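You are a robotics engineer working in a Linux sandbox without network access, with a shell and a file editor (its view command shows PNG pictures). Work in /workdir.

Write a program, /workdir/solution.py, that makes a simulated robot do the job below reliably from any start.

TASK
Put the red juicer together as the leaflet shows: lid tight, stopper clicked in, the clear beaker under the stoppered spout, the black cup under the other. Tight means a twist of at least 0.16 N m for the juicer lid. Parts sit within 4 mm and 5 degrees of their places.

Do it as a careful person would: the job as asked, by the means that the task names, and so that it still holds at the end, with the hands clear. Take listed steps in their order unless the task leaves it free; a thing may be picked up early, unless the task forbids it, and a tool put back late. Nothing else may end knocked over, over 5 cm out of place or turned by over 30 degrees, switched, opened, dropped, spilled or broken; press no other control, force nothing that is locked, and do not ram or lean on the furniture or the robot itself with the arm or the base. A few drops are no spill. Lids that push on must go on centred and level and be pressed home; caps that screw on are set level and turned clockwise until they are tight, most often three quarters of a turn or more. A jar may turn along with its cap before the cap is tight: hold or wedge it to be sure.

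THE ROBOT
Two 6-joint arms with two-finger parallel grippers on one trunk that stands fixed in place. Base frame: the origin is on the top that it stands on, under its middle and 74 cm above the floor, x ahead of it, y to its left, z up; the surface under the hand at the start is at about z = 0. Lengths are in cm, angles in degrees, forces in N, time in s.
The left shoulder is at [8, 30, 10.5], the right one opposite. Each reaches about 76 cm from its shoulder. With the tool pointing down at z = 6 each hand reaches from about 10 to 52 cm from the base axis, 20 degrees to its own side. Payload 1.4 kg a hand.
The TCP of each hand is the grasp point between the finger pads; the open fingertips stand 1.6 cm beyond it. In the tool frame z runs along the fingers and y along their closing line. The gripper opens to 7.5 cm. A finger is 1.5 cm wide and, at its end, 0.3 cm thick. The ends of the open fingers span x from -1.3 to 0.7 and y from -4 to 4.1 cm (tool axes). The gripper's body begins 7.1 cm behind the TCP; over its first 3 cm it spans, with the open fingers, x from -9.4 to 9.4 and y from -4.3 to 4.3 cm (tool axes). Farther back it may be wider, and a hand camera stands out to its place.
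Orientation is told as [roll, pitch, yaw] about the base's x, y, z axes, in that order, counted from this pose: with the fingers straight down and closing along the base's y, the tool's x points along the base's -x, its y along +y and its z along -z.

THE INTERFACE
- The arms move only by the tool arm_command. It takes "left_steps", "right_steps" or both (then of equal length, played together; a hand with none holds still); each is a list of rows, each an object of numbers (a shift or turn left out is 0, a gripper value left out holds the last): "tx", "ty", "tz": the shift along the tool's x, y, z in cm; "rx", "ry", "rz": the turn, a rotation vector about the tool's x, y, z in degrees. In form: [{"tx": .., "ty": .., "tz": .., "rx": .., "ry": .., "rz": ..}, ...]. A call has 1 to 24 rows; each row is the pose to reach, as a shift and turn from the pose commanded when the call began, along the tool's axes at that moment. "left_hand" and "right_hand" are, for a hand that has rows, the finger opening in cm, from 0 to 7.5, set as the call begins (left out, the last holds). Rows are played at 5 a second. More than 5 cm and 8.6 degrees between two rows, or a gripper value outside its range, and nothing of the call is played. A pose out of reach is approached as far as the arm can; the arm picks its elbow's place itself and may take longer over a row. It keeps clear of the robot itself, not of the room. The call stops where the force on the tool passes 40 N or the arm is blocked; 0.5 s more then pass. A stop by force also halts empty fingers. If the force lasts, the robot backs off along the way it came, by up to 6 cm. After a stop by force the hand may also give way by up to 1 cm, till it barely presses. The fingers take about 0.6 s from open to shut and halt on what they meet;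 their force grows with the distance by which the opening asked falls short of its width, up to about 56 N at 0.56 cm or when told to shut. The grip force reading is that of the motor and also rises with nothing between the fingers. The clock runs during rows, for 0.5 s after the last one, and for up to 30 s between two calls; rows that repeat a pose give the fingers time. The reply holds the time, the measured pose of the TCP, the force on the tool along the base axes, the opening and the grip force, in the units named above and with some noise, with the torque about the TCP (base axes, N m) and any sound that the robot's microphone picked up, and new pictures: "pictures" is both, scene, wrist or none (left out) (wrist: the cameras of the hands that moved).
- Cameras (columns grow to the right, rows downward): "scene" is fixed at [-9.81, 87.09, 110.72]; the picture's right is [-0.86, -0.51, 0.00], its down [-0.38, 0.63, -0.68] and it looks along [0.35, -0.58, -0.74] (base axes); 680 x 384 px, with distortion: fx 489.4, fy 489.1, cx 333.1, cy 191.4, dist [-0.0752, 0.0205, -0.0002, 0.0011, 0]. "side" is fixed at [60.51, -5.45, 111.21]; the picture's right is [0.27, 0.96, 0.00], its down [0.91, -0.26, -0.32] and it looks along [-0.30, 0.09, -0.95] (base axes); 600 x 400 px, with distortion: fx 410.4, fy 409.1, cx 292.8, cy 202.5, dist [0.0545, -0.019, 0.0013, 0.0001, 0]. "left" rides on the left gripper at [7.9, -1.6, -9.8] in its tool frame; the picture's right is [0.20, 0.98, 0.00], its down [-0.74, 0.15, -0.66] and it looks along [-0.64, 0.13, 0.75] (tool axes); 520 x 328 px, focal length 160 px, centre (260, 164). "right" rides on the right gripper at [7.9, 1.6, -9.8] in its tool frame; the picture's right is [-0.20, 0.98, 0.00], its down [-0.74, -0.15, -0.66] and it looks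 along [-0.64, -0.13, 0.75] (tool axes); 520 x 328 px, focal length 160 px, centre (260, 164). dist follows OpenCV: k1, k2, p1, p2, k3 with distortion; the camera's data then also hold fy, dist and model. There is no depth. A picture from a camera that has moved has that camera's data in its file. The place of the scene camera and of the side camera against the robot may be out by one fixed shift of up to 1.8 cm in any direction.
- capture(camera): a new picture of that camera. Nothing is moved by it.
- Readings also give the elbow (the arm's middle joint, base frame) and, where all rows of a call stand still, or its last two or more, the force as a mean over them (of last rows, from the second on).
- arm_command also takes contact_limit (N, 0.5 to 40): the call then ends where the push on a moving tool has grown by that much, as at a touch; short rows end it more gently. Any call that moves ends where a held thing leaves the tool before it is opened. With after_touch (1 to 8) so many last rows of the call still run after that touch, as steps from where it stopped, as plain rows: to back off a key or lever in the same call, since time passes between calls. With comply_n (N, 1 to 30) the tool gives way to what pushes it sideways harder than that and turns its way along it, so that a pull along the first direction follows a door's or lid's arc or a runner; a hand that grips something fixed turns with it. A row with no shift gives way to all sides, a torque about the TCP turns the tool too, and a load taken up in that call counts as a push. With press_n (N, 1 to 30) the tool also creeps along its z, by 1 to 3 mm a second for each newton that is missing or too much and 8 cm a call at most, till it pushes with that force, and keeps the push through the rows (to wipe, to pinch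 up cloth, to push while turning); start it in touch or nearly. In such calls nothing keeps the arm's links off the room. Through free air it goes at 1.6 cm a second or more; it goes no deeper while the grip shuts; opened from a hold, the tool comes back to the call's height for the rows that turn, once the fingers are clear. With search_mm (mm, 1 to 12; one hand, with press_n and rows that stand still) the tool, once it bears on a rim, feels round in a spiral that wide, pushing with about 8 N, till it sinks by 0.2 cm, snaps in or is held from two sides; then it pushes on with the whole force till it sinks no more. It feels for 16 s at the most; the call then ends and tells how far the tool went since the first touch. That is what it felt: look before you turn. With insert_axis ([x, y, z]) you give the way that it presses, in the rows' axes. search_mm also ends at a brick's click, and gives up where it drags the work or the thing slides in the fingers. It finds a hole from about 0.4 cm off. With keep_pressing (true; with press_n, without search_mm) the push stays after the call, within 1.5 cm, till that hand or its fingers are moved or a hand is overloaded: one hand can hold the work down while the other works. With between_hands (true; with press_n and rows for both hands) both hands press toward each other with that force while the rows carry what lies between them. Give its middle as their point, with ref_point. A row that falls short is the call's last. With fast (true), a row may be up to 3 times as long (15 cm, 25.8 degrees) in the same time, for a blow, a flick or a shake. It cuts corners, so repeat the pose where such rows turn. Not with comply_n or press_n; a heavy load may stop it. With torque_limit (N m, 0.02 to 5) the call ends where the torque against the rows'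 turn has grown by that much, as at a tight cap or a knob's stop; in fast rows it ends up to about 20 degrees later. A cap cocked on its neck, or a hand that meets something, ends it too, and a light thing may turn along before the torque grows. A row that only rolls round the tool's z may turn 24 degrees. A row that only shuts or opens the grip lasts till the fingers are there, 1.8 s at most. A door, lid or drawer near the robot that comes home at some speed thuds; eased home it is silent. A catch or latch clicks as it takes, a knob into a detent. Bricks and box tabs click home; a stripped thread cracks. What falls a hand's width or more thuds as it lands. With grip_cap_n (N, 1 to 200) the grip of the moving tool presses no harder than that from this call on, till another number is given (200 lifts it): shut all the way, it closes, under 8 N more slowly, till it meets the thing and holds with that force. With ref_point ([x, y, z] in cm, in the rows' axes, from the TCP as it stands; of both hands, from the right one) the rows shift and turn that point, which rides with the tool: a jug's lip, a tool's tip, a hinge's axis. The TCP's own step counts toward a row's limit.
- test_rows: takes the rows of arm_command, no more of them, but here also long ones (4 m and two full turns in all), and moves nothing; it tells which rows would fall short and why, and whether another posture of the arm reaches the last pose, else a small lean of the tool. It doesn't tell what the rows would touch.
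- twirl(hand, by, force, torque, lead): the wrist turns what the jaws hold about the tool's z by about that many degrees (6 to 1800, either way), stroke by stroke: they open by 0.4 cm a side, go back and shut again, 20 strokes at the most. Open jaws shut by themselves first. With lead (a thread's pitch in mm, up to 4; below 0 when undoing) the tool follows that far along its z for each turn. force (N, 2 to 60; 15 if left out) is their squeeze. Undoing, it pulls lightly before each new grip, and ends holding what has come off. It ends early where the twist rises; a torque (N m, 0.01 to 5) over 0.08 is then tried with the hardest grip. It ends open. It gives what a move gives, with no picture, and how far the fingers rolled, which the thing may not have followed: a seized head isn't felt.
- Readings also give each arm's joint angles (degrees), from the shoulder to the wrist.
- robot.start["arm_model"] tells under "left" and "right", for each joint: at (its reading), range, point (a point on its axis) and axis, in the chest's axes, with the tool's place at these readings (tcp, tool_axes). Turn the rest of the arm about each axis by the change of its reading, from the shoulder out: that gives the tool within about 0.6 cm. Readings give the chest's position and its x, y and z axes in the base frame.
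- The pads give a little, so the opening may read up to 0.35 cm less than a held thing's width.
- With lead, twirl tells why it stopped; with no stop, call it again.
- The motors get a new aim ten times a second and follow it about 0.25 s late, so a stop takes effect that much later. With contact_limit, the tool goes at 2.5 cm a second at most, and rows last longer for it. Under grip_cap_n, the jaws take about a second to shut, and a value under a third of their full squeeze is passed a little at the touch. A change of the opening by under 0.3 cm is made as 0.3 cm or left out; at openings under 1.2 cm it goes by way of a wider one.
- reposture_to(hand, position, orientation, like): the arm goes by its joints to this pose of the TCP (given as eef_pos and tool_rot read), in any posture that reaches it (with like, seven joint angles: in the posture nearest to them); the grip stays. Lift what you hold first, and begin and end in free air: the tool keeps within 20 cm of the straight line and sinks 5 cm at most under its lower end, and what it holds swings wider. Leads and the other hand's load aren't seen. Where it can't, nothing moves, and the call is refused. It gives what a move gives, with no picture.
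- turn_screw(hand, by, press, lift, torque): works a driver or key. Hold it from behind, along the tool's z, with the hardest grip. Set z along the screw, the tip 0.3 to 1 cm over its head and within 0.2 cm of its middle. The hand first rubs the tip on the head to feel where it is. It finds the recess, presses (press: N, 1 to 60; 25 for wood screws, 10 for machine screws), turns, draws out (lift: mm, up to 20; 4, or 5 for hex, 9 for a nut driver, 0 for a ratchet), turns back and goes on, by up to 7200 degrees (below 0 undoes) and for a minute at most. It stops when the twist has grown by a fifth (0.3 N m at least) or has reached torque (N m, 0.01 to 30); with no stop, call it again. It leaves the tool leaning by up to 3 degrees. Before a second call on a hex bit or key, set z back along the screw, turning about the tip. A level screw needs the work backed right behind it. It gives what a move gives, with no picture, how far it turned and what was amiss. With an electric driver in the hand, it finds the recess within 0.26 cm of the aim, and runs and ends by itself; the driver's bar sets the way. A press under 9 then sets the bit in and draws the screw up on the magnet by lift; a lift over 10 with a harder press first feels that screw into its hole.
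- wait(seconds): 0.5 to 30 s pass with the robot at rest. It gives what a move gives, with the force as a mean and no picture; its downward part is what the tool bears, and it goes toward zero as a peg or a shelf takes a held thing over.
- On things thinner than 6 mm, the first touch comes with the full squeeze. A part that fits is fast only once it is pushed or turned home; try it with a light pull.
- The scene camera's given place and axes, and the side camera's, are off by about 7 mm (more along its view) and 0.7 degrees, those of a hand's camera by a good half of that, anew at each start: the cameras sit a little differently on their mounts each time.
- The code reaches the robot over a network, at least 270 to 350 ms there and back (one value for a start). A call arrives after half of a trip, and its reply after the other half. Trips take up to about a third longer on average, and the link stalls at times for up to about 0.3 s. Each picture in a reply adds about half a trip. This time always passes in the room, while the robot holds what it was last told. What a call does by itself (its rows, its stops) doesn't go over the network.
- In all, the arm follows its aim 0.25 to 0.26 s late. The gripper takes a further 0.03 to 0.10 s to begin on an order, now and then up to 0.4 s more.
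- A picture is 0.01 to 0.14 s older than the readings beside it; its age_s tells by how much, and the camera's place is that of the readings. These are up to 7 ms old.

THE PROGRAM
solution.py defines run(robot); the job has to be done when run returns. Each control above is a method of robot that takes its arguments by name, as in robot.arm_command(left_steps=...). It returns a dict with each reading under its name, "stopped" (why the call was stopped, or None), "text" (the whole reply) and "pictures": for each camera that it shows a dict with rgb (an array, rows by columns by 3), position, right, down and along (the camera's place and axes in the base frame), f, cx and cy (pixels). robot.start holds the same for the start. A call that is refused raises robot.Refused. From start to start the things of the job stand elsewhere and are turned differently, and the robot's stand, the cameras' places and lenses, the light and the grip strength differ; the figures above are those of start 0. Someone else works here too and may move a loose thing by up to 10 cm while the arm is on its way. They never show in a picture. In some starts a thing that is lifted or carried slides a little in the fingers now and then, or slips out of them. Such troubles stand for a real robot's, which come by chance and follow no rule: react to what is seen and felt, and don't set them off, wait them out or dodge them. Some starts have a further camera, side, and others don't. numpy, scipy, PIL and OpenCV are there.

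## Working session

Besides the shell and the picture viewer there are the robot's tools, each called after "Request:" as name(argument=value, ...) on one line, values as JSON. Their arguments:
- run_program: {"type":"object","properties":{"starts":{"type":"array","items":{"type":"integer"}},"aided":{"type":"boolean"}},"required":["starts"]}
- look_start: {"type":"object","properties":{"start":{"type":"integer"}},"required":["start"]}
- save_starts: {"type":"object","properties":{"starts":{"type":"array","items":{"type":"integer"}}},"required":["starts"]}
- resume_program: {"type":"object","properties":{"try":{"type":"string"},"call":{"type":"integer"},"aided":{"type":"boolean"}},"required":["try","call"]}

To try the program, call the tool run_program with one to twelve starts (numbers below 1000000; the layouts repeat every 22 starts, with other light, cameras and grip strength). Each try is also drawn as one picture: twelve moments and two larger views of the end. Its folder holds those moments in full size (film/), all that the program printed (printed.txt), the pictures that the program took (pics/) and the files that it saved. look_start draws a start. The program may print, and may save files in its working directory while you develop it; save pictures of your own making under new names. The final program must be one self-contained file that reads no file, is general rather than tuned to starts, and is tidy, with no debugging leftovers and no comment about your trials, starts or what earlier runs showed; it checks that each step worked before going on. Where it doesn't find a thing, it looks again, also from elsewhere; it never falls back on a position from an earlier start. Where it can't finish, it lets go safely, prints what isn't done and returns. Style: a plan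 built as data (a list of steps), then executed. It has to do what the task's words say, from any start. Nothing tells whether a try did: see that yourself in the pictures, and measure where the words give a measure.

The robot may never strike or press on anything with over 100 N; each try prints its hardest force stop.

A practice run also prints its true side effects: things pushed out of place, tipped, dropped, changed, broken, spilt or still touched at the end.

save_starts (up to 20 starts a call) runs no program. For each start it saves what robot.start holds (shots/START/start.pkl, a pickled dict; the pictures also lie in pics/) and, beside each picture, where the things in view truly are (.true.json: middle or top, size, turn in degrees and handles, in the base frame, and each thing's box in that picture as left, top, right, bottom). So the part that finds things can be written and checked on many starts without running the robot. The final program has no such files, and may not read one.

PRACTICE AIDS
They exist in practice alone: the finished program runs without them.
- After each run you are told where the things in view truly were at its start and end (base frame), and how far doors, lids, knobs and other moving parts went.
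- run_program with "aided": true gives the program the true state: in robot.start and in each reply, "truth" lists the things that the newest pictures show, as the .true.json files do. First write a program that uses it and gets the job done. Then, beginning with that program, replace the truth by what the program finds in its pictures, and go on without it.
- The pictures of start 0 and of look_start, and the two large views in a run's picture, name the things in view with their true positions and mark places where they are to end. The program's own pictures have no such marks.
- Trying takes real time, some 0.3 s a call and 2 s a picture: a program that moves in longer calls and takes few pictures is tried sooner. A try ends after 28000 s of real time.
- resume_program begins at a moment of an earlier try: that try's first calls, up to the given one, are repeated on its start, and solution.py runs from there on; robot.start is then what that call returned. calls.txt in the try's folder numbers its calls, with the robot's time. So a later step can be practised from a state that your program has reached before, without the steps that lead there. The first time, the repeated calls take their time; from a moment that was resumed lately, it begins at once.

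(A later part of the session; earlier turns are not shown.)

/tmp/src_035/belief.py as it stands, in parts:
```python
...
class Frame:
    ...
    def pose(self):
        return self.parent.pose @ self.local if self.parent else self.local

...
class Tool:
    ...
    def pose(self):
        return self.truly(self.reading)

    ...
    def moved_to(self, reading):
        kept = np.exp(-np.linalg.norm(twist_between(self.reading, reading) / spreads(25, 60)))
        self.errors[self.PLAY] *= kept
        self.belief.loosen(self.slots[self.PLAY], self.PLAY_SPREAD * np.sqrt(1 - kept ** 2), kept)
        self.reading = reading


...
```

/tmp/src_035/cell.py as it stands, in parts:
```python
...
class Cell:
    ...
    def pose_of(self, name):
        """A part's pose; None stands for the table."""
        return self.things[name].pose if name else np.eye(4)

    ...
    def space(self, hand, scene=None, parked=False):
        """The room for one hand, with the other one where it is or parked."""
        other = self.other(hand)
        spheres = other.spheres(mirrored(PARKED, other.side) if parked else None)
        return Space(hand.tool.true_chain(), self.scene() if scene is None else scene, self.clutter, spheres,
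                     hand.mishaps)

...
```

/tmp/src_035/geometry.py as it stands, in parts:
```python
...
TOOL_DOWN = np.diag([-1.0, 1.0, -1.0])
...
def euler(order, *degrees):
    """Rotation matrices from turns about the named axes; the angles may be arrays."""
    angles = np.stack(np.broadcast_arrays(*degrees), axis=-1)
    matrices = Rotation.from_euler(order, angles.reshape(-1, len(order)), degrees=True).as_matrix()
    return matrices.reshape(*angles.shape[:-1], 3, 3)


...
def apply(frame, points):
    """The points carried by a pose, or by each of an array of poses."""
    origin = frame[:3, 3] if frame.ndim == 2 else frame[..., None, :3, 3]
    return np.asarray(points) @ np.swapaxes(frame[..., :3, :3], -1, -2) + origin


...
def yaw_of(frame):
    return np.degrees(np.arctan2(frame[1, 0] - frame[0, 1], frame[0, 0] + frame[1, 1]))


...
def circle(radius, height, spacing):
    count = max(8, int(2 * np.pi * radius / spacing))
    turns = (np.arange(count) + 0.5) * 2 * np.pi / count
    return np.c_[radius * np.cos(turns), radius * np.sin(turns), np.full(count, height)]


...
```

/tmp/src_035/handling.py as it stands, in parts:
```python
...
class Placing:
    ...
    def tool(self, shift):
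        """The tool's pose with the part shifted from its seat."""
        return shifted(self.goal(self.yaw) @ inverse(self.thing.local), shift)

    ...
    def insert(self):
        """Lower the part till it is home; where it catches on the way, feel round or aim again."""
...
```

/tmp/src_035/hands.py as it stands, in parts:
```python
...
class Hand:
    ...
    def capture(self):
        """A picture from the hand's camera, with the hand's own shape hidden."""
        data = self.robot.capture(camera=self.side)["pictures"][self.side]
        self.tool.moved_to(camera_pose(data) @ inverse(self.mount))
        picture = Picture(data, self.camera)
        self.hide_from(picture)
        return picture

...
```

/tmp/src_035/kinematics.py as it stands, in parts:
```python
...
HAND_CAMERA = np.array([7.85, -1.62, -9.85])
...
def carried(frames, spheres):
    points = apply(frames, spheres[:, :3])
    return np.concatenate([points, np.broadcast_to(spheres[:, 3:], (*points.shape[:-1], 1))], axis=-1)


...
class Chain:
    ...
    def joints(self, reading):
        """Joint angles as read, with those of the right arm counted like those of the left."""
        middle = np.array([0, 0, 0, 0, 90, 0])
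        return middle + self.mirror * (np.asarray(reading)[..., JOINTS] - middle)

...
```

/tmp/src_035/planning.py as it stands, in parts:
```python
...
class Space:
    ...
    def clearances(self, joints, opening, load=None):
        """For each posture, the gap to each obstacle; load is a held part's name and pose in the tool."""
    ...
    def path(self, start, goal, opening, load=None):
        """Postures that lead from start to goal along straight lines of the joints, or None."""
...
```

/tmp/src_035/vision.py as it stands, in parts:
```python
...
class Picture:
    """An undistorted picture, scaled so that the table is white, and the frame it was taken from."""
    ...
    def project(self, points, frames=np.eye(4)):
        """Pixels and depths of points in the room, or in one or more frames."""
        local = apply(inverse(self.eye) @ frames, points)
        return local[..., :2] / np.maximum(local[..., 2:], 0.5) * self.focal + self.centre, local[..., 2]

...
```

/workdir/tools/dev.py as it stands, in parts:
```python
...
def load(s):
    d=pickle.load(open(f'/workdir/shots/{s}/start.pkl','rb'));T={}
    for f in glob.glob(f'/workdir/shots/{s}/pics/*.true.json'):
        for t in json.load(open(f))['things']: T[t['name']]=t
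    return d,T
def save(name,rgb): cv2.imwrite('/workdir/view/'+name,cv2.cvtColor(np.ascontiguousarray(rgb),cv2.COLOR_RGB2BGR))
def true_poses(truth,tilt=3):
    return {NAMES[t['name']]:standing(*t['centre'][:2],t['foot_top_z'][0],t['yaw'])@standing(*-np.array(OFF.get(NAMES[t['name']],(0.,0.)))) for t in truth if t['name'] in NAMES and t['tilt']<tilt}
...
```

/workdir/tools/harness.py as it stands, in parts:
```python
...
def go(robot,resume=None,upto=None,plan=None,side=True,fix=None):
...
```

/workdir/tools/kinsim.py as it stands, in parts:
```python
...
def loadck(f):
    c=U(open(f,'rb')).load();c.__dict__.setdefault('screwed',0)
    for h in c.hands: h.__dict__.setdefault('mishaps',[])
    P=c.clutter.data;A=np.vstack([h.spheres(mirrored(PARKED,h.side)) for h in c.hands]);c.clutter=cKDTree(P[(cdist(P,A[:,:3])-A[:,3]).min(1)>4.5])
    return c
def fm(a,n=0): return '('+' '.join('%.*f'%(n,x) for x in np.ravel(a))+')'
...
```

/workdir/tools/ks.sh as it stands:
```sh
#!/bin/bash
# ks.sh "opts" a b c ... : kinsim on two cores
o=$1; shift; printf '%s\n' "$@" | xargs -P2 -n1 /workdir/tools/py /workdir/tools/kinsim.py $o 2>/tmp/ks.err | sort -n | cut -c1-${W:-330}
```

View /workdir/view/a.png

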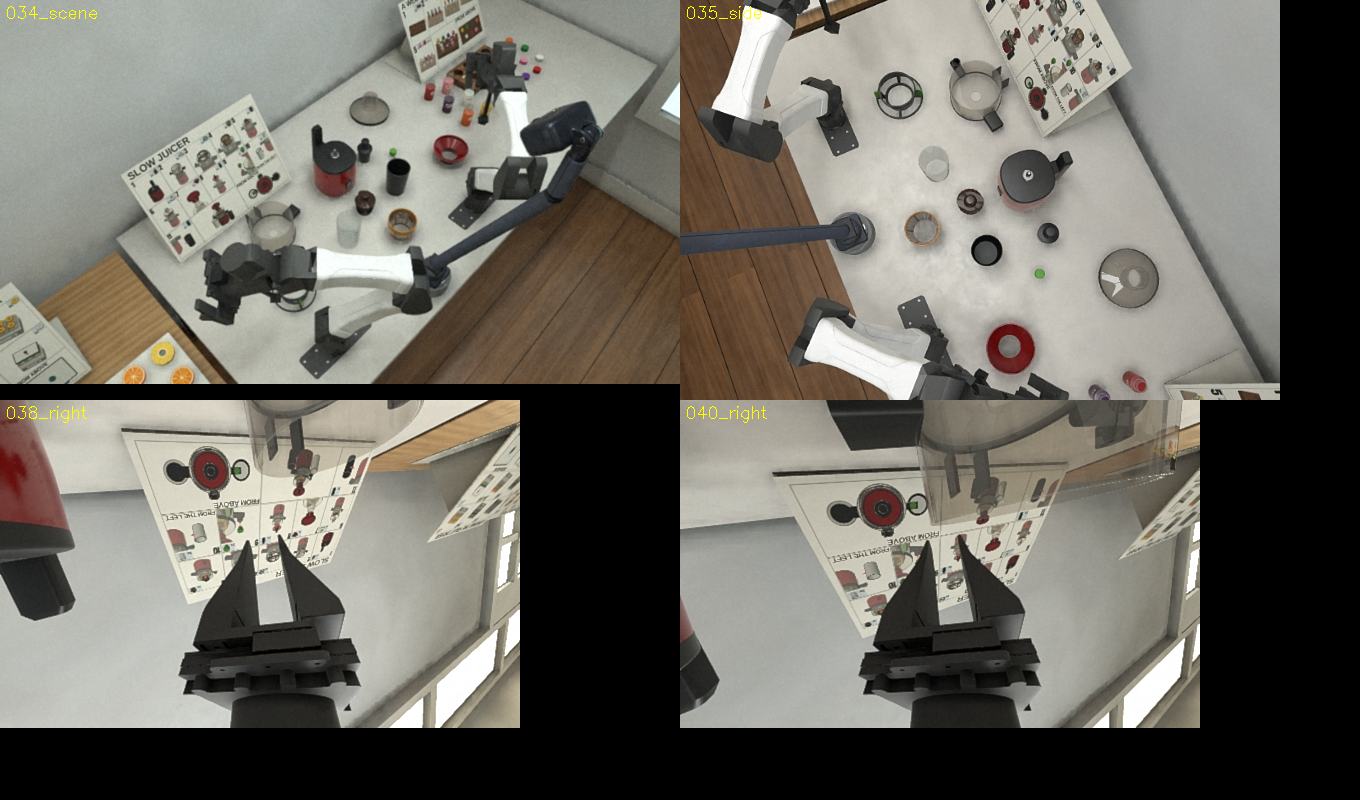

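```bash
cd /workdir && cat > solution.py <<'EOF'
import sys; sys.path.insert(0,'/workdir/tools')
from harness import *
def run(robot): go(robot,upto=1)
EOF
cat src/finding.py | sed -n 1,160p
```

```text
from scipy import ndimage
from vision import *
# --- cut ---

# ----------------------------------------------------------------------------------------
# Searching the whole table for a part.
# ----------------------------------------------------------------------------------------

PITCH = 0.6
PLAUSIBLE = 0.2                     # likeness from which a place is worth a closer look
GRID = np.stack(np.meshgrid(np.arange(0, 66, PITCH), np.arange(-88, 88, PITCH), 0, indexing="ij"), axis=-1)[:, :, 0]
WITHIN_REACH = np.hypot(GRID[..., 0] - 8, np.abs(GRID[..., 1]) - 30) < 63


def resemblance(colours, paints):
    """How well colours match paints, from 0 to 1."""
    expected, shading, tinge = (np.float32([getattr(paint, field) for paint in paints])
                                for field in ("colour", "shading", "tinge"))
    seen, known = (np.maximum(values @ np.float32([1, 1, 1]) / 3, 0.08)[..., None] for values in (colours, expected))
    hues = (colours - seen) / seen - (expected - known) / known
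    return np.exp(-0.5 * ((np.log(seen / known)[..., 0] / shading) ** 2 + np.square(hues).sum(-1) / (2 * tinge ** 2)))


@dataclass
class Template:
    """How a part's round pieces look from its +x side, in an order that lets the first few points stand for all."""
    edges: np.ndarray
    tangents: np.ndarray
    faint: np.ndarray
    patches: np.ndarray
    paints: list

    def match(self, picture, frames, scales, count):
        """For each pose: how much it looks like the part, and which share of the part can be seen."""
        edges, patches = self.edges[:count], self.patches[:count // 2]
        pixels = picture.project(np.vstack([edges, edges + 0.05 * self.tangents[:count], patches]), frames)[0]
        pixels, ahead, spots = np.split(pixels, [len(edges), 2 * len(edges)], axis=1)
        misses = picture.off_edge(pixels, (ahead - pixels)[..., ::-1] * np.float32([-1, 1]), self.faint[:count])
        hues = resemblance(picture.image[picture.indices(spots)], self.paints[:count // 2])
        shown, bare = picture.covers(pixels), picture.covers(spots)
        outline = (np.exp(-misses / (0.8 + 0.3 * scales[:, None])) * shown).sum(1) / (shown.sum(1) + count / 24)
        return outline * np.sqrt((hues * bare).sum(1) / (bare.sum(1) + count / 48)), shown.mean(1)


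def scattered(points, count):
    """Indices of points, each as far as can be from those before it."""
    chosen, room = [0], np.inf
    while len(chosen) < min(count, len(points)):
        room = np.minimum(room, np.linalg.norm(points - points[chosen[-1]], axis=1))
        chosen.append(room.argmax())
    return np.array(chosen)


@cache
def template(name, elevation, heading):
    axes, rest = euler("y", -elevation) @ np.array([(0, 0, -1), (1, 0, 0), (0, -1, 0)]), PARTS[name].resting(heading)
    blank = dict(rgb=np.full((200, 200, 3), 200), f=350, cx=100, cy=100)
    camera = Frame(Belief(), None, pose(apply(rest, PARTS[name].middle) - 55 * axes[:, 2], axes), np.zeros(6))
    picture, scene = Picture(blank, camera), {name: rest}
    outline = Outline.of_part(picture, scene, name, 1.5, round_only=True)
    rims = picture.project(outline.points, rest)[0]
    faint = outline.contrasts[:, 2] < 0.2
    edges = np.flatnonzero(~faint | (faint.mean() > 0.9))
    edges = edges[scattered(rims[edges], 48)]
    patches, paints = zip(*((point, solid.paint) for solid in PARTS[name].solids if solid.round
                            for point in thinned(solid.surface(0.3), 0.4)))
    pixels = picture.project(patches, rest)[0]
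    colours = shade(scene, picture.eye[:3, 3], picture.rays(pixels))
    own = np.array([np.abs(colour - paint.colour).max() < 0.05 if paint.opacity == 1 else colour.min() > 0.62
                    for colour, paint in zip(colours, paints)])
    depth = cKDTree(rims).query(pixels)[0] * own
    inside = np.flatnonzero(depth > min(4, np.percentile(depth[own], 70)))
    inside = inside[scattered(pixels[inside], 24)]
    return Template(apply(rest, outline.points[edges]), outline.tangents[edges] @ rest[:3, :3].T, faint[edges],
                    apply(rest, patches)[inside], [paints[index] for index in inside])


def evidence(picture, name, heading):
    """For each place on the grid, how much it looks like the part at rest, and how well it can be seen."""
    likeness, weights = np.zeros((2, *WITHIN_REACH.shape))
    middles = GRID + apply(PARTS[name].resting(heading), PARTS[name].middle)
    toward, (pixels, depths) = picture.eye[:3, 3] - middles, picture.project(middles)
    scales = picture.focal / np.linalg.norm(toward, axis=-1)
    elevations = 10 * np.round(np.degrees(np.arcsin(unit(toward)[..., 2])) / 10)
    yaws, turns = np.degrees(np.arctan2(toward[..., 1], toward[..., 0])), np.zeros_like(scales)
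    if heading is not None:
        turns = np.round((heading - yaws) / 30) % 12 * 30
        yaws = heading - turns
    in_view = (depths > 8) & (pixels > 0).all(-1) & (pixels < picture.size).all(-1)
    open_places = WITHIN_REACH & in_view & (elevations > 10)
    for count in (10, 48):
        for elevation, turn in set(zip(elevations[open_places], turns[open_places])):
            group = open_places & (elevations == elevation) & (turns == turn)
            likeness[group], weights[group] = template(name, elevation, None if heading is None else turn).match(
                picture, standing(*GRID[group].T, yaws[group]), scales[group], count)
        open_places &= likeness > max(0.08, np.percentile(likeness, 96))
        likeness[~open_places] = 0
    return likeness, weights ** 2 * np.minimum(scales / 4, 1.3)


def yaw_merits(picture, name, place, yaws):
    """For each yaw, how well the pieces that stick out of a part's round body show where they should."""
    solids = PARTS[name].solids
    points, paints = zip(*((point, solid.paint) for solid in solids if not solid.round
                           for point in thinned(solid.surface(0.5), 1.2)))
    pixels = picture.project(points, standing(*place, yaws))[0]
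    rays = picture.rays(pixels.reshape(-1, 2))
    clear = np.all([np.isinf(solid.hits(picture.eye[:3, 3] - place, rays)).all(1)
                    for solid in solids if solid.round and solid.paint.opacity == 1], axis=0)
    matches = resemblance(picture.image[picture.indices(pixels)], paints) - 0.3
    return (matches * (picture.covers(pixels) & clear.reshape(matches.shape))).mean(1)


def candidates(pictures, name, last_seen, heading=None):
    """Yield the merits and poses of a part's likely places, best first: upright, or lying toward a heading."""
    likeness, weights = np.swapaxes([evidence(picture, name, heading) for picture in pictures], 0, 1)
    votes, reaches = likeness * weights, [int(1.8 * picture.slack() / PITCH + 0.5) for picture in pictures]
    pooled = [sum(ndimage.maximum_filter(layer, 2 * reach + 1) for layer, reach in zip(layers, reaches))
              for layers in (votes, weights)]
    merits, yaws = pooled[0] / (pooled[1] + 0.5), np.arange(0, PARTS[name].period or 1, 5)
    if last_seen is not None:
        yaws = yaws + yaw_of(last_seen) * (heading is None)
        merits *= np.interp(np.linalg.norm(GRID - last_seen[:3, 3] * (1, 1, 0), axis=-1), (12, 35), (1, 0.5))
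    while merits.max() > 0:
        peak = GRID.reshape(-1, 3)[merits.argmax()]
        steps = np.abs(GRID - peak).max(-1) / PITCH
        nearby = np.array([np.where(steps < reach + 0.5, layer, 0).ravel() for layer, reach in zip(votes, reaches)])
        places, shares = GRID.reshape(-1, 3)[nearby.argmax(1)], nearby.max(1)
        turns = sum(share * yaw_merits(picture, name, place, yaws)
                    for picture, place, share in zip(pictures, places, shares) if share > 0 and len(yaws) > 1)
        place = places[np.argmax(shares / (np.array(reaches) + 2))]
        yield merits.max(), standing(*place, yaws[np.argmax(turns)]) @ PARTS[name].resting(heading)
        merits[steps * PITCH < 4] = 0


def likeliest(options, count):
    """Of merits and poses, the poses of the best few that are worth a closer look."""
    return [frame for merit, frame in sorted(options, key=lambda option: -option[0])[:count] if merit > PLAUSIBLE]


def clutter_points(pictures, scene):
    """Points of whatever else stands on the table: pictures show them as filled, and none as empty."""
    points = np.stack(np.meshgrid(np.arange(4, 74, 1.5), np.arange(-90, 90, 1.5), np.arange(1, 28, 2.0)), axis=-1)
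    filled, empty = np.zeros((2, *points.shape[:-1]))
    for picture in (picture.without(scene) for picture in pictures):
        slope = np.hypot(*picture.gradient())
        plain = cv2.medianBlur(np.uint8((slope < 0.025) & (resemblance(picture.image, [TABLE]) > 0.1)), 3)
        (pixels, depths), seen = picture.project(points), picture.shows(points)
        room = cv2.distanceTransform(plain, cv2.DIST_L2, 3)[picture.indices(pixels)] * depths / picture.focal
        empty += seen & (room > 0.2 + picture.slack())
        filled += seen & (room < 0.3)
    heights = (points[..., 2] * ((np.cumsum(empty, axis=-1) == 0) & (filled > 1))).max(-1)
    footprints = cKDTree(np.vstack([apply(frame, PARTS[name].skin)[:, :2] for name, frame in scene.items()]))
    apart = footprints.query(points[..., 0, :2])[0]
    solid = (apart > 2) & (heights > 0) & (filled[..., :2].sum(-1) > 2)
    cores = solid & (apart > 4) & (ndimage.convolve(np.int_(solid), np.ones((3, 3), int)) > 2)
    solid &= ndimage.binary_dilation(cores, np.ones((3, 3)))
    heights = (apart > 2) * ndimage.grey_closing(solid * heights, 7)
    return points[points[..., 2] <= heights[..., None]]
```

Request:
run_program(starts=[228], aided=true)

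```text
start 228: the program ran to its end; ended at 91 s after 26 calls; force stops 0; side effects: none; picture: runs/036_start228/film.png
truly, at the start (base frame, cm): juicer base middle [43.7, -6.1, 9.0], turned -95.0 degrees; juicer drum middle [42.5, 20.5, 3.8], turned -82.0 degrees; wiper frame middle [23.7, 28.0, 2.5], turned 114.0 degrees; juicer strainer middle [15.9, -6.3, 3.2], turned -140.0 degrees; auger middle [28.7, -4.9, 3.7], turned -14.0 degrees; hopper middle [23.2, -39.1, 2.6], turned 72.0 degrees; pusher middle [42.2, -19.3, 4.5], turned -129.0 degrees; juice beaker middle [24.7, 6.4, 5.3], turned -107.0 degrees; pulp cup middle [27.2, -17.2, 5.3], turned -90.0 degrees; juicer lid middle [55.6, -36.5, 3.8], turned -175.0 degrees; spout stopper middle [36.7, -27.0, 1.3], turned 33.0 degrees; leaflet middle [61.9, 24.0, 13.3], turned -90.0 degrees; beet shot bottle middle [37.0, -56.5, 4.1], turned -121.0 degrees; berry shot bottle middle [45.5, -57.0, 4.1], turned -80.0 degrees; carrot shot bottle middle [28.5, -56.0, 4.1], turned -84.0 degrees; pineapple ring middle [33.6, 62.9, 1.7], turned 111.0 degrees
truly, at the end (base frame, cm): juicer base middle [43.7, -6.1, 9.0], turned -95.0 degrees; juicer drum middle [42.5, 20.5, 3.8], turned -82.0 degrees; wiper frame middle [23.7, 28.0, 2.5], turned 114.0 degrees; juicer strainer middle [15.9, -6.3, 3.2], turned -140.0 degrees; auger middle [28.7, -4.9, 3.7], turned -14.0 degrees; hopper middle [23.2, -39.1, 2.6], turned 72.0 degrees; pusher middle [42.2, -19.3, 4.5], turned -129.0 degrees; juice beaker middle [24.7, 6.4, 5.3], turned -107.0 degrees; pulp cup middle [27.2, -17.2, 5.3], turned -90.0 degrees; juicer lid middle [55.6, -36.5, 3.8], turned -175.0 degrees; spout stopper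 middle [36.7, -27.0, 1.3], turned 33.0 degrees; carrot shot bottle middle [28.5, -56.0, 4.1], turned -84.0 degrees; beet shot bottle middle [37.0, -56.5, 4.1], turned -121.0 degrees; ginger shot bottle middle [26.0, -63.5, 4.1], turned -125.0 degrees; orange slice middle [25.2, 62.9, 1.7], turned -90.0 degrees; coconut shot bottle middle [34.0, -64.0, 4.1], turned -117.0 degrees
done
```

```bash
cd /workdir && cat > /tmp/a.py <<'EOF'
import sys
from kinsim import *
c=loadck(sys.argv[1])
T=true_poses(c.robot.truth.values()) if hasattr(c.robot,'truth') else {}
for n in c.things: print(n,fm(c.pose_of(n)[:3,3],1),'%.0f'%yaw_of(c.pose_of(n)),'true',fm(T[n][:3,3],1) if n in T else '')
print(len(c.clutter.data))
P=c.clutter.data;print(P[(np.abs(P[:,1]+8)<30)&(P[:,0]<50)&(P[:,2]<2)][:,:2].tolist()[:40])
EOF
tools/py /tmp/a.py runs/036_start228/ck1.pkl; cut -c1-150 runs/036_start228/dev.txt | head -20
```

```text
base (42.1 -6.1 0.0) -95 true (42.3 -6.0 0.0)
hopper (23.0 -39.2 -0.0) 0 true (23.2 -39.1 0.0)
lid (55.5 -36.7 0.0) 0 true (55.6 -36.5 0.0)
pusher (42.0 -19.4 -0.0) -0 true (42.2 -19.3 0.0)
auger (28.4 -5.0 -0.0) -0 true (28.7 -4.9 0.0)
wiper (23.5 28.0 0.0) 114 true (23.7 28.0 0.0)
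drum (41.2 20.0 0.0) -82 true (41.5 20.1 0.0)
cup (27.0 -17.3 0.0) -1 true (27.2 -17.2 0.0)
beaker (24.4 6.3 -0.0) 3 true (24.7 6.4 0.0)
stopper (36.5 -27.1 -0.0) 0 true (36.7 -27.0 0.0)
strainer (15.6 -6.4 -0.0) 0 true (15.9 -6.3 0.0)
14466
[]
STEP 0 survey call 0 sim0 real0 cpu1
FINAL !!dru(-25.9 -3.1 -12.5)y13 t0 !!wip(-10.3 -16.5 -0.6)y16 t0 !!str(22.6 -29.0 -0.6)y0 t0 !!aug(23.0 -16.1 -0.6)y0 t0 !!lid(58.0 6.1 -6.5)y0 t0 !!
END done call 26 sim67 real120 cpu27 MB279
```

```bash
cd /workdir && P=runs/035_start228/pics; for f in 038 040 051; do python3 -c "
import json;d=json.load(open('$P/${f}_right.json'));print({k:v for k,v in d.items() if k in ('position','along','down')})"; done; W=400 tools/ks.sh '' 036_start228:1; cat src/kinematics.py | sed -n 8,75p
```

```text
{'position': [29.54, 7.9, 13.38], 'down': [-0.078, -0.2414, 0.9673], 'along': [0.9355, 0.3177, 0.1546]}
{'position': [33.01, 10.46, 7.75], 'down': [-0.0833, -0.2496, 0.9648], 'along': [0.9376, 0.3082, 0.1606]}
{'position': [33.2, 9.91, 7.78], 'down': [-0.0776, -0.2383, 0.9681], 'along': [0.9374, 0.3133, 0.1523]}
036_start228:1 ok t33 stay dru:r60 wip:r50 str:r50 aug:r60 lid:r55 hop:r55 pus:r65 sto:r15>(26 -6) sto:l50 bea:l50 ~2 cup:r35
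SIDES = {"left": 1, "right": -1}
JOINTS = [0, 1, 3, 4, 5, 6]         # the readings list a seventh joint, which is locked

# A finger in tool axes, with y counted outward from its pad: two convex pieces, and the
# edges of it that the hand's camera sees.
KNEE = [(0.68, 0, -1.2), (0.68, 0.68, -1.2), (-3.0, 0.1, -1.2), (-3.0, 0.4, -1.2)]
FINGER = ([(0.68, 0, 1.62), (0.68, 0.22, 1.62), (-0.4, 0, 1.62), (-0.4, 0.22, 1.62), *KNEE],
          [*KNEE, (0.7, 2.35, -5.15), (0.7, 0.5, -6.8), (0.7, 2.45, -6.8), (-8.6, 0.35, -6.6), (-8.6, 2.45, -6.8)])
FINGER_EDGES = np.array([[(0.66, 0.66, -1.0), (0.66, 0.24, 1.3)], [(0.7, 2.1, -4.75), (0.7, 0.8, -1.6)],
                         [(-1.6, -0.02, 0.3), (-5.0, 0.2, -3.4)], [(0.46, 0.17, 1.64), (0.46, 0.09, 1.64)]])
HAND_CAMERA = np.array([7.85, -1.62, -9.85])


def beads(start, end, radius):
    """Spheres (x, y, z, radius) that stand in for a rod."""
    count = int(np.linalg.norm(np.subtract(end, start)) / radius) + 2
    return np.c_[np.linspace(start, end, count), np.full(count, radius)]


def carried(frames, spheres):
    points = apply(frames, spheres[:, :3])
    return np.concatenate([points, np.broadcast_to(spheres[:, 3:], (*points.shape[:-1], 1))], axis=-1)


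FINGER_SPHERES = np.vstack([
    beads((0.54, 0.12, 1.47), (-0.3, 0.12, 1.47), 0.14), beads((0.46, 0.15, 1.1), (0.35, 0.33, -1.2), 0.25),
    beads((-0.5, 0.14, 1.15), (-2.7, 0.25, -1.3), 0.22), beads((-0.3, 0.22, 0.2), (-1.2, 0.3, -1.3), 0.3),
    beads((0.28, 0.38, -1.5), (0.25, 1.88, -5.1), 0.43), beads((0.25, 0.55, -2.2), (0.25, 0.9, -6.2), 0.45),
    beads((-2.8, 0.5, -1.9), (-8.0, 0.9, -6.2), 0.55), beads((-1.1, 0.6, -2.2), (-1.8, 1.3, -5.0), 0.7),
    beads((-0.4, 1.5, -5.9), (-7.8, 1.5, -6.4), 1.1)])
PALM_SPHERES = np.vstack(
    [beads((x, -3.2, -8.2), (x, 3.2, -8.2), 1.8) for x in (-1.1, -4.4, -7.6)]
    + [beads((-4.4, 0, -11), (-4.4, 0, -17), 3.5)])
MAST_SPHERES = np.vstack([beads((0, 0, 0), (0, 0, 1), 5.8), beads((0, 0, 6), (-11, 0, 37), 3.5),
                          beads((-11, 0, 37), (-10, 0, 62), 5)])


class Chain:
    """An arm's kinematics: a turntable, three parallel hinges, a sideways hinge and a roll."""

    def __init__(self, side, start):
        model = start["arm_model"][side]
        chest = pose(start["chest position"], np.transpose(start["chest axes"]))
        self.mirror = np.array([SIDES[side], 1, 1, 1, SIDES[side], SIDES[side]])
        angles = np.radians(self.joints(model["at"]))
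        points = apply(chest, model["point"])[JOINTS]
        roll_axis = chest[:3, :3] @ model["axis"][-1]
        wrist = points[5] + roll_axis * ((points[4] - points[5]) @ roll_axis)
        self.limits = np.sort(self.joints(np.transpose(model["range"])).T)
        self.foot = points[0] * (1, 1, 0)
        self.wrist = np.array(model["tool_axes"]) @ (chest[:3, :3].T @ (wrist - chest[:3, 3]) - model["tcp"])
        # In the arm's upright plane a point is the complex number reach + i * height.
        knots = (np.vstack([points[1:4], wrist]) - self.foot) @ (np.cos(angles[0]), -np.sin(angles[0]), 1j)
        self.shoulder, self.links = knots[0], np.diff(knots) * np.exp(1j * np.cumsum(angles[1:4]))
        camera = HAND_CAMERA * (1, SIDES[side], 1)
        self.palm = np.vstack([PALM_SPHERES, beads((-1, 0, -12), camera, 1.0), np.r_[camera, 2.1]])
        self.column = np.vstack([beads(self.foot + 3 * UP, self.foot + 10 * UP, 5.0),
                                 beads(self.foot - (0, 8, 2.5), self.foot + (0, 8, -2.5), 4.5)])

    def joints(self, reading):
        """Joint angles as read, with those of the right arm counted like those of the left."""
        middle = np.array([0, 0, 0, 0, 90, 0])
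        return middle + self.mirror * (np.asarray(reading)[..., JOINTS] - middle)

    def forward(self, joints):
        """The tool's pose, and the places of shoulder, elbow, forearm's end and wrist."""
        joints = np.asarray(joints, float)
        pitches = np.cumsum(joints[..., 1:4], axis=-1)
```

```bash
cd /workdir && cat > solution.py <<'EOF'
def run(robot):
    for c in ('scene','side'):
        r=robot.capture(camera=c)
        print([(t['centre'],t['tilt']) for t in r['truth'] if 'beaker' in t['name']])
    print(robot.start.get('right_eef_pos'),robot.start.get('right_tool_rot'))
EOF
```

```text
(no output)
```

Request:
resume_program(try="035_start228", call=27, aided=true)

```text
start 228: the program ran to its end; ended at 104 s after 2 calls; force stops 0; side effects: none; picture: runs/037_start228/film.png
truly, at the start (base frame, cm): juicer base middle [43.7, -6.1, 9.0], turned -95.0 degrees; juicer drum middle [42.5, 20.5, 3.8], turned -82.0 degrees; wiper frame middle [23.7, 28.0, 2.5], turned 114.0 degrees; juicer strainer middle [15.9, -6.3, 3.2], turned -140.0 degrees; auger middle [28.7, -4.9, 3.7], turned -14.0 degrees; hopper middle [23.2, -39.1, 2.6], turned 72.0 degrees; pusher middle [42.2, -19.3, 4.5], turned -129.0 degrees; juice beaker middle [24.7, 6.4, 5.3], turned -107.0 degrees; pulp cup middle [27.2, -17.2, 5.3], turned -90.0 degrees; juicer lid middle [55.6, -36.5, 3.8], turned -175.0 degrees; spout stopper middle [36.7, -27.0, 1.3], turned 33.0 degrees; leaflet middle [61.9, 24.0, 13.3], turned -90.0 degrees; beet shot bottle middle [37.0, -56.5, 4.1], turned -121.0 degrees; berry shot bottle middle [45.5, -57.0, 4.1], turned -80.0 degrees; carrot shot bottle middle [28.5, -56.0, 4.1], turned -84.0 degrees; pineapple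 ring middle [33.6, 62.9, 1.7], turned 111.0 degrees
truly, at the end (base frame, cm): juicer base middle [43.7, -6.1, 9.0], turned -95.0 degrees; juicer drum middle [42.5, 20.5, 3.8], turned -82.0 degrees; wiper frame middle [23.7, 28.0, 2.5], turned 114.0 degrees; juicer strainer middle [15.9, -6.3, 3.2], turned -140.0 degrees; auger middle [28.7, -4.9, 3.7], turned -14.0 degrees; hopper middle [23.2, -39.1, 2.6], turned 72.0 degrees; pusher middle [42.2, -19.3, 4.5], turned -129.0 degrees; juice beaker middle [24.7, 6.4, 5.3], turned -107.0 degrees; pulp cup middle [27.2, -17.2, 5.3], turned -90.0 degrees; juicer lid middle [55.6, -36.5, 3.8], turned -175.0 degrees; spout stopper middle [36.7, -27.0, 1.3], turned 33.0 degrees; leaflet middle [61.9, 24.0, 13.3], turned -90.0 degrees; orange slice middle [25.2, 62.9, 1.7], turned -90.0 degrees; pineapple ring middle [33.6, 62.9, 1.7], turned 111.0 degrees; pineapple ring middle [25.2, 71.3, 1.7], turned -23.0 degrees; fruit board middle [21.0, 71.3, 0.6], turned -90.0 degrees
[([24.7, 6.4, 5.3], 0)]
[([24.7, 6.4, 5.3], 0)]
[41.32, 11.96, 14.99] [3.2, -58.7, 24.0]
```

Request:
resume_program(try="035_start228", call=29, aided=true)

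```text
start 228: the program ran to its end; ended at 107 s after 2 calls; force stops 0; side effects: juicer beaker is still touched; picture: runs/038_start228/film.png
truly, at the start (base frame, cm): juicer base middle [43.7, -6.1, 9.0], turned -95.0 degrees; juicer drum middle [42.5, 20.5, 3.8], turned -82.0 degrees; wiper frame middle [23.7, 28.0, 2.5], turned 114.0 degrees; juicer strainer middle [15.9, -6.3, 3.2], turned -140.0 degrees; auger middle [28.7, -4.9, 3.7], turned -14.0 degrees; hopper middle [23.2, -39.1, 2.6], turned 72.0 degrees; pusher middle [42.2, -19.3, 4.5], turned -129.0 degrees; juice beaker middle [24.7, 6.4, 5.3], turned -107.0 degrees; pulp cup middle [27.2, -17.2, 5.3], turned -90.0 degrees; juicer lid middle [55.6, -36.5, 3.8], turned -175.0 degrees; spout stopper middle [36.7, -27.0, 1.3], turned 33.0 degrees; leaflet middle [61.9, 24.0, 13.3], turned -90.0 degrees; beet shot bottle middle [37.0, -56.5, 4.1], turned -121.0 degrees; berry shot bottle middle [45.5, -57.0, 4.1], turned -80.0 degrees; carrot shot bottle middle [28.5, -56.0, 4.1], turned -84.0 degrees; pineapple ring middle [33.6, 62.9, 1.7], turned 111.0 degrees
truly, at the end (base frame, cm): juicer base middle [43.7, -6.1, 9.0], turned -95.0 degrees; juicer drum middle [42.5, 20.5, 3.8], turned -82.0 degrees; wiper frame middle [23.7, 28.0, 2.5], turned 114.0 degrees; juicer strainer middle [15.9, -6.3, 3.2], turned -140.0 degrees; auger middle [28.7, -4.9, 3.7], turned -14.0 degrees; hopper middle [23.2, -39.1, 2.6], turned 72.0 degrees; pusher middle [42.2, -19.3, 4.5], turned -129.0 degrees; juice beaker middle [26.9, 8.4, 4.4], turned -119.0 degrees; pulp cup middle [27.2, -17.2, 5.3], turned -90.0 degrees; juicer lid middle [55.6, -36.5, 3.8], turned -175.0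 degrees; spout stopper middle [36.7, -27.0, 1.3], turned 33.0 degrees; leaflet middle [61.9, 24.0, 13.3], turned -90.0 degrees; orange slice middle [25.2, 62.9, 1.7], turned -90.0 degrees; pineapple ring middle [33.6, 62.9, 1.7], turned 111.0 degrees; pineapple ring middle [25.2, 71.3, 1.7], turned -23.0 degrees; kiwi slice middle [16.8, 71.3, 1.7], turned -115.0 degrees
[([26.9, 8.4, 4.4], 71)]
[([26.9, 8.4, 4.4], 71)]
[44.83, 14.41, 9.42] [4.0, -59.0, 22.8]
```

```bash
cd /workdir && ls runs/037_start228/pics runs/038_start228/pics | grep png | paste -s; cat > /tmp/z.py <<'EOF'
from dev import *
ims=[]
for r in('037','038'):
    row=[]
    for cam,(x,y) in(('scene',(335,205)),('side',(275,160))):
        f=sorted(glob.glob(f'/workdir/runs/{r}_start228/pics/*_{cam}.png'))[-1];im=cv2.imread(f)
        row.append(cv2.resize(im[y-50:y+50,x-65:x+65],None,fx=5,fy=5,interpolation=cv2.INTER_CUBIC))
    ims.append(np.hstack(row))
cv2.imwrite('/workdir/view/a.png',np.vstack(ims))
EOF
tools/py /tmp/z.py
```

```text
040_scene.png	041_side.png	043_scene.png	044_side.png
```

View /workdir/view/a.png

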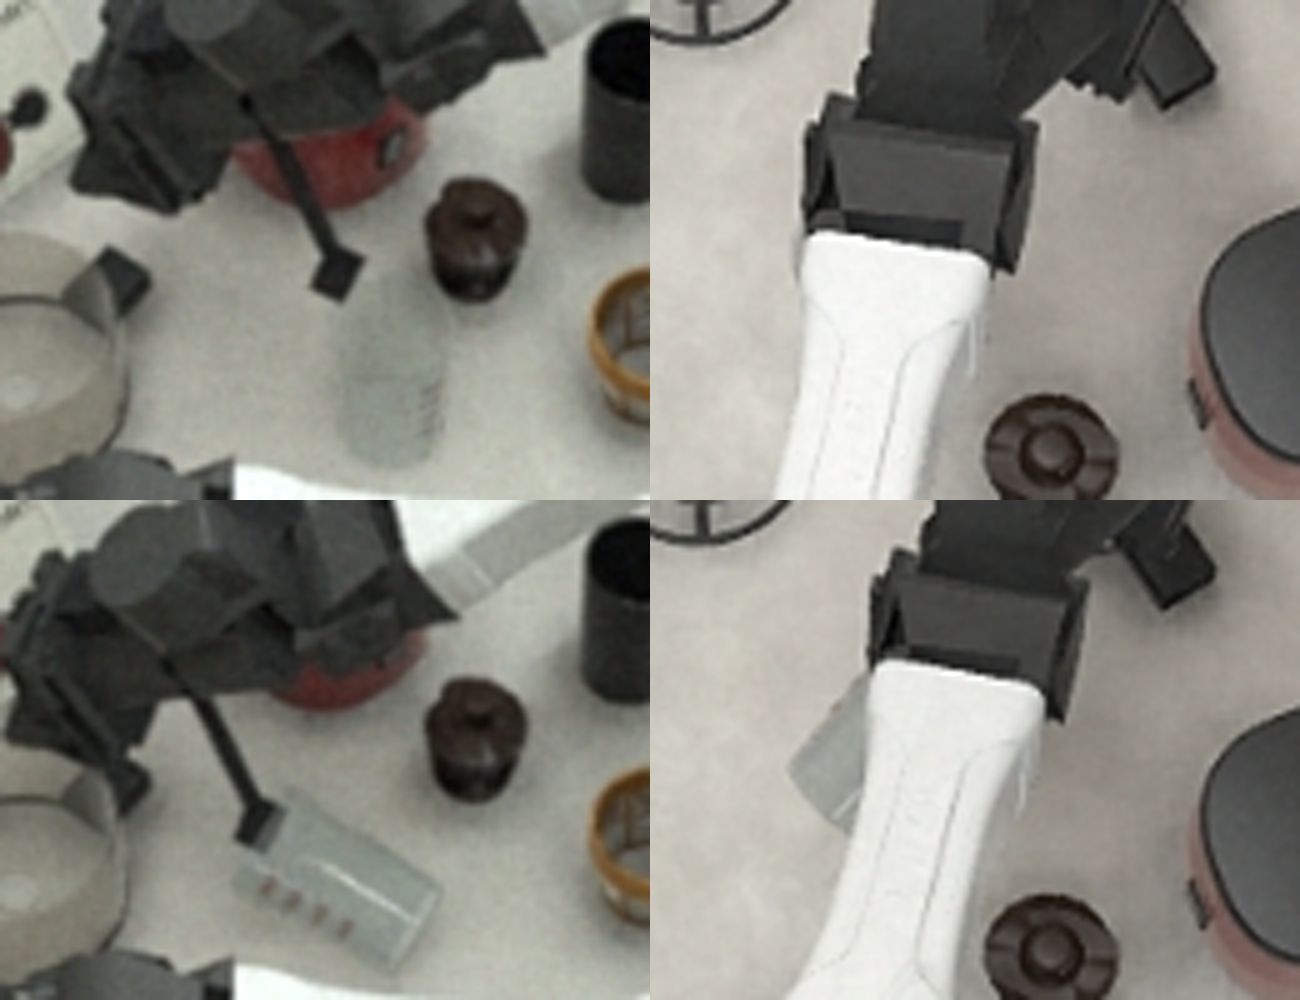

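```bash
cd /workdir && cat > /tmp/z.py <<'EOF'
from kinsim import *
c=loadck('/workdir/runs/036_start228/ck1.pkl');h=c.hands[1];ims=[]
for r,(p,o) in(('037',([41.32, 11.96, 14.99],[3.2, -58.7, 24.0])),('038',([44.83, 14.41, 9.42],[4.0, -59.0, 22.8]))):
    h.tool.moved_to(pose(p,euler('xyz',*o)@TOOL_DOWN))
    print('cam',h.camera.pose[:3,3],'read',(h.tool.reading@h.mount)[:3,3],'model',apply(h.pose,HAND_CAMERA*(1,-1,1)))
    sp=c.space(h);print(dict(zip(['tab','rob','col','clu',*sp.parts],np.round(sp.clearances(h.joints[None],2.4)[0],1).tolist())))
    f=sorted(glob.glob(f'/workdir/runs/{r}_start228/pics/*_scene.png'))[-1]
    d=dict(c.robot.start['pictures']['scene']);d['rgb']=cv2.imread(f)[...,::-1].copy();pic=Picture(d,c.cameras['scene'])
    x,y=335,205;im=cv2.resize(np.uint8(np.clip(pic.image*.8,0,1)**.7*255)[y-40:y+40,x-45:x+35],None,fx=8,fy=8,interpolation=cv2.INTER_CUBIC)
    S=carried(h.pose,h.tool.chain.palm);px,dep=pic.project(S[:,:3])
    for q,dd,s in zip(px,dep,S): cv2.circle(im,np.int32((q-(x-45,y-40)+.5)*8),int(s[3]*pic.focal/dd*8),(255,255,0),1)
    for q in pic.project(apply(c.pose_of('beaker'),circle(3.49,10.47,.3)))[0]: cv2.circle(im,np.int32((q-(x-45,y-40)+.5)*8),2,(255,0,0),-1)
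    ims.append(im)
save('a.png',np.hstack(ims))
EOF
tools/py /tmp/z.py
```

```text
cam [28.66  7.49 14.08] read [29.44  7.91 13.37] model [28.65  7.92 13.76]
{'tab': 3.0, 'rob': 3.0, 'col': 3.0, 'clu': 3.0, 'base': 3.0, 'hopper': 3.0, 'lid': 3.0, 'pusher': 3.0, 'auger': 3.0, 'wiper': 3.0, 'drum': 3.0, 'cup': 3.0, 'beaker': 1.4, 'stopper': 3.0, 'strainer': 3.0}
cam [32.18 10.03  8.46] read [32.92 10.48  7.74] model [32.18 10.47  8.15]
{'tab': 3.0, 'rob': 3.0, 'col': 3.0, 'clu': 3.0, 'base': 3.0, 'hopper': 3.0, 'lid': 3.0, 'pusher': 3.0, 'auger': 3.0, 'wiper': 3.0, 'drum': 1.7, 'cup': 3.0, 'beaker': 3.0, 'stopper': 3.0, 'strainer': 3.0}
```

View /workdir/view/a.png

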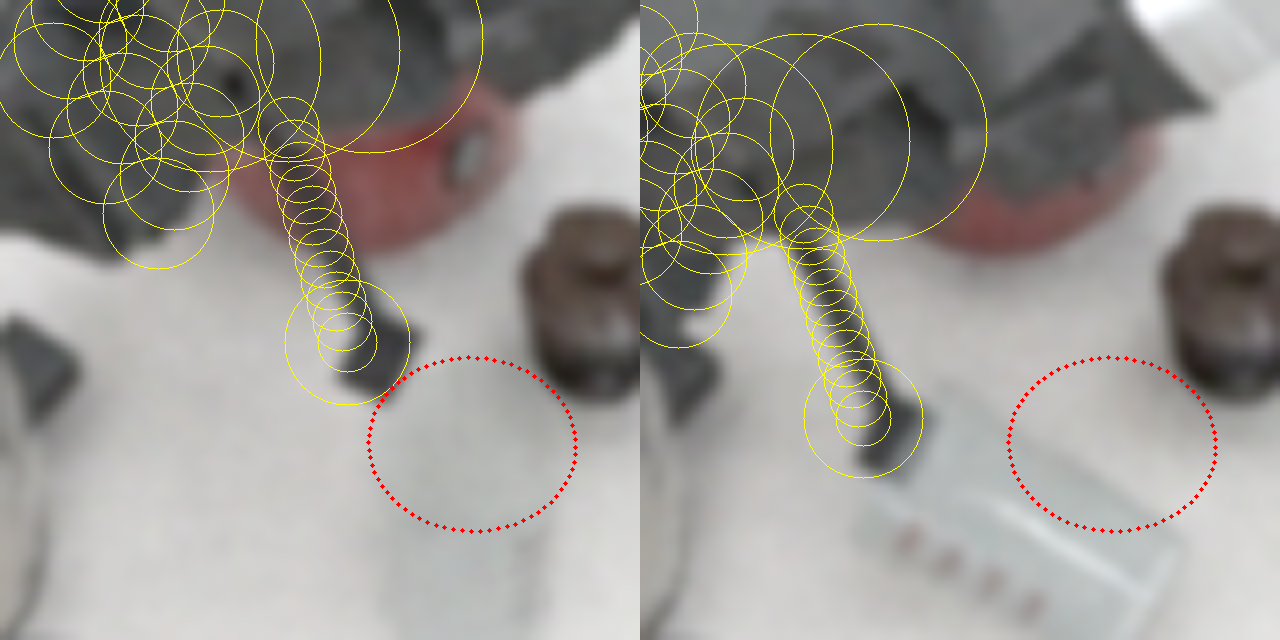

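```bash
cd /workdir; for f in runs/02[1-9]_start*/ runs/03[345]_start*/; do g=$(cat $f/dev.txt $f/printed.txt 2>/dev/null| grep -c "lost the"); if [ $g -gt 0 ]; then echo "$(basename $f) $(cat $f/dev.txt $f/printed.txt 2>/dev/null | grep -E "lost the|^  find.*True \(|^END|Not done" | sed 's/.*hand lost the/LOST/; s/cpu.*//; s/  find #[0-9]* //; s/END \(....\).*/\1/' | cut -c1-70 | paste -s -d'|' | cut -c1-330)"; fi; done; ls -d runs/02[1-9]_start* runs/03[345]_start* | wc -l; cat tools/topple.py
```

```text
021_start1 auger True (27.5 21.3)|LOST auger.|GAVE
021_start12 LOST auger.|beaker True (39.6 36.9)|beaker True (37.3 26.0)|GAVE
021_start4 LOST auger.|base True (50.5 1.6)|GAVE
022_start4 LOST hopper.|hopper True (20.6 -24.5)|GAVE
022_start8 LOST drum.|drum True (43.4 19.0)|auger True (28.5 -4.4)|done
026_start46 LOST grip.|beaker True (46.0 18.7)|beaker True (45.2 18.7)|done
026_start58 LOST lid.|lid True (54.7 5.3)|beaker True (41.0 10.5)|beaker True (41.9 10.2)|LOST cup.|cup True (28.1 40.0)|done
029_start72 LOST auger.|auger True (34.2 -16.2)|GAVE
029_start74 auger True (29.0 -5.1)|LOST beaker.|beaker True (42.1 16.0)|done
034_start128 auger 0.7 False True (10.8 1.9 3.6) tilt0 true (12.7 1.6 3.7) |LOST auger.|auger 0 True True (21.1 6.3 2.8) tilt81 true (23.2 5.9 2.9) |beaker 0 False True (24.7 13.9 5.2) tilt0 true (26.8 13.4 5.3) |LOST auger.|auger 0 True True (21.2 6.0 2.8) tilt81 true (23.3 5.7 2.9) |done
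034_start130 LOST beaker.|beaker 0.7 False True (11.4 50.9 5.2) tilt0 true (11.4 50.8 5.3) |cup 0.7 False True (47.8 18.0 5.2) tilt0 true (47.8 18.5 5.3) |done
035_start230 LOST cup.|Not done: stand the cup under the other spout; clear the hands and che
82
"""dev plan: drop parts on their sides, then have the job code stand them up"""
from harness import *
import handling
def topple(c,name):
    c.dropped=getattr(c,'dropped',set());rng=np.random.default_rng(len(c.dropped)+int(c.pose_of('base')[0,3]*100))
    if name not in c.dropped:
        c.dropped.add(name)
        hand,grip=cheapest([best_grip(name,picking_strains(c,name,c.pose_of(name)))],'x');handling.pick(c,hand,name,grip)
        spots=[s for s,_ in free_spots(c,name,disc(1),4)];local=c.things[name].local;sp=c.space(hand,c.scene(name),parked=True)
        T=np.array([standing(*s[:2],3)@PARTS[name].resting(h)@standing(yaw=y)@inverse(local) for s in spots for h in range(0,360,30) for y in range(0,360,30)])
        st=sp.strain(T[:,None],WIDE_OPEN,.5,(name,local))+rng.uniform(0,6,len(T))
        if np.isinf(st.min()): raise Failure('no drop pose')
        c.travel(hand,T[st.argmin()]);c.look(hand,name);hand.set_fingers(PARTS[name].grip.opening+2);hand.load=None
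        raise Failure('dropped on purpose')
    if is_toppled(c.pose_of(name)): handling.with_room(c,lambda d:cheapest([best_grip(name,picking_strains(d,name,d.pose_of(name)))],'no grip'),c.pose_of(name)[None,:3,3]);handling.put_aside(c,name,np.empty((0,3)))
    c.fixed_pictures();t=c.robot.truth[INV[name]];print('RESULT',name,'tilt',t['tilt'],fm(t['centre']),'est',fm(apply(c.pose_of(name),PARTS[name].middle)))
def safe(c,name):
    try: job.carry_out(c,'stand up '+name,topple,name) or print('RESULT',name,'FAILED')
    except Failure as f: print('RESULT',name,f)
def plan(names): return job.PLAN[:1]+[('topple',safe,n) for n in names]
```

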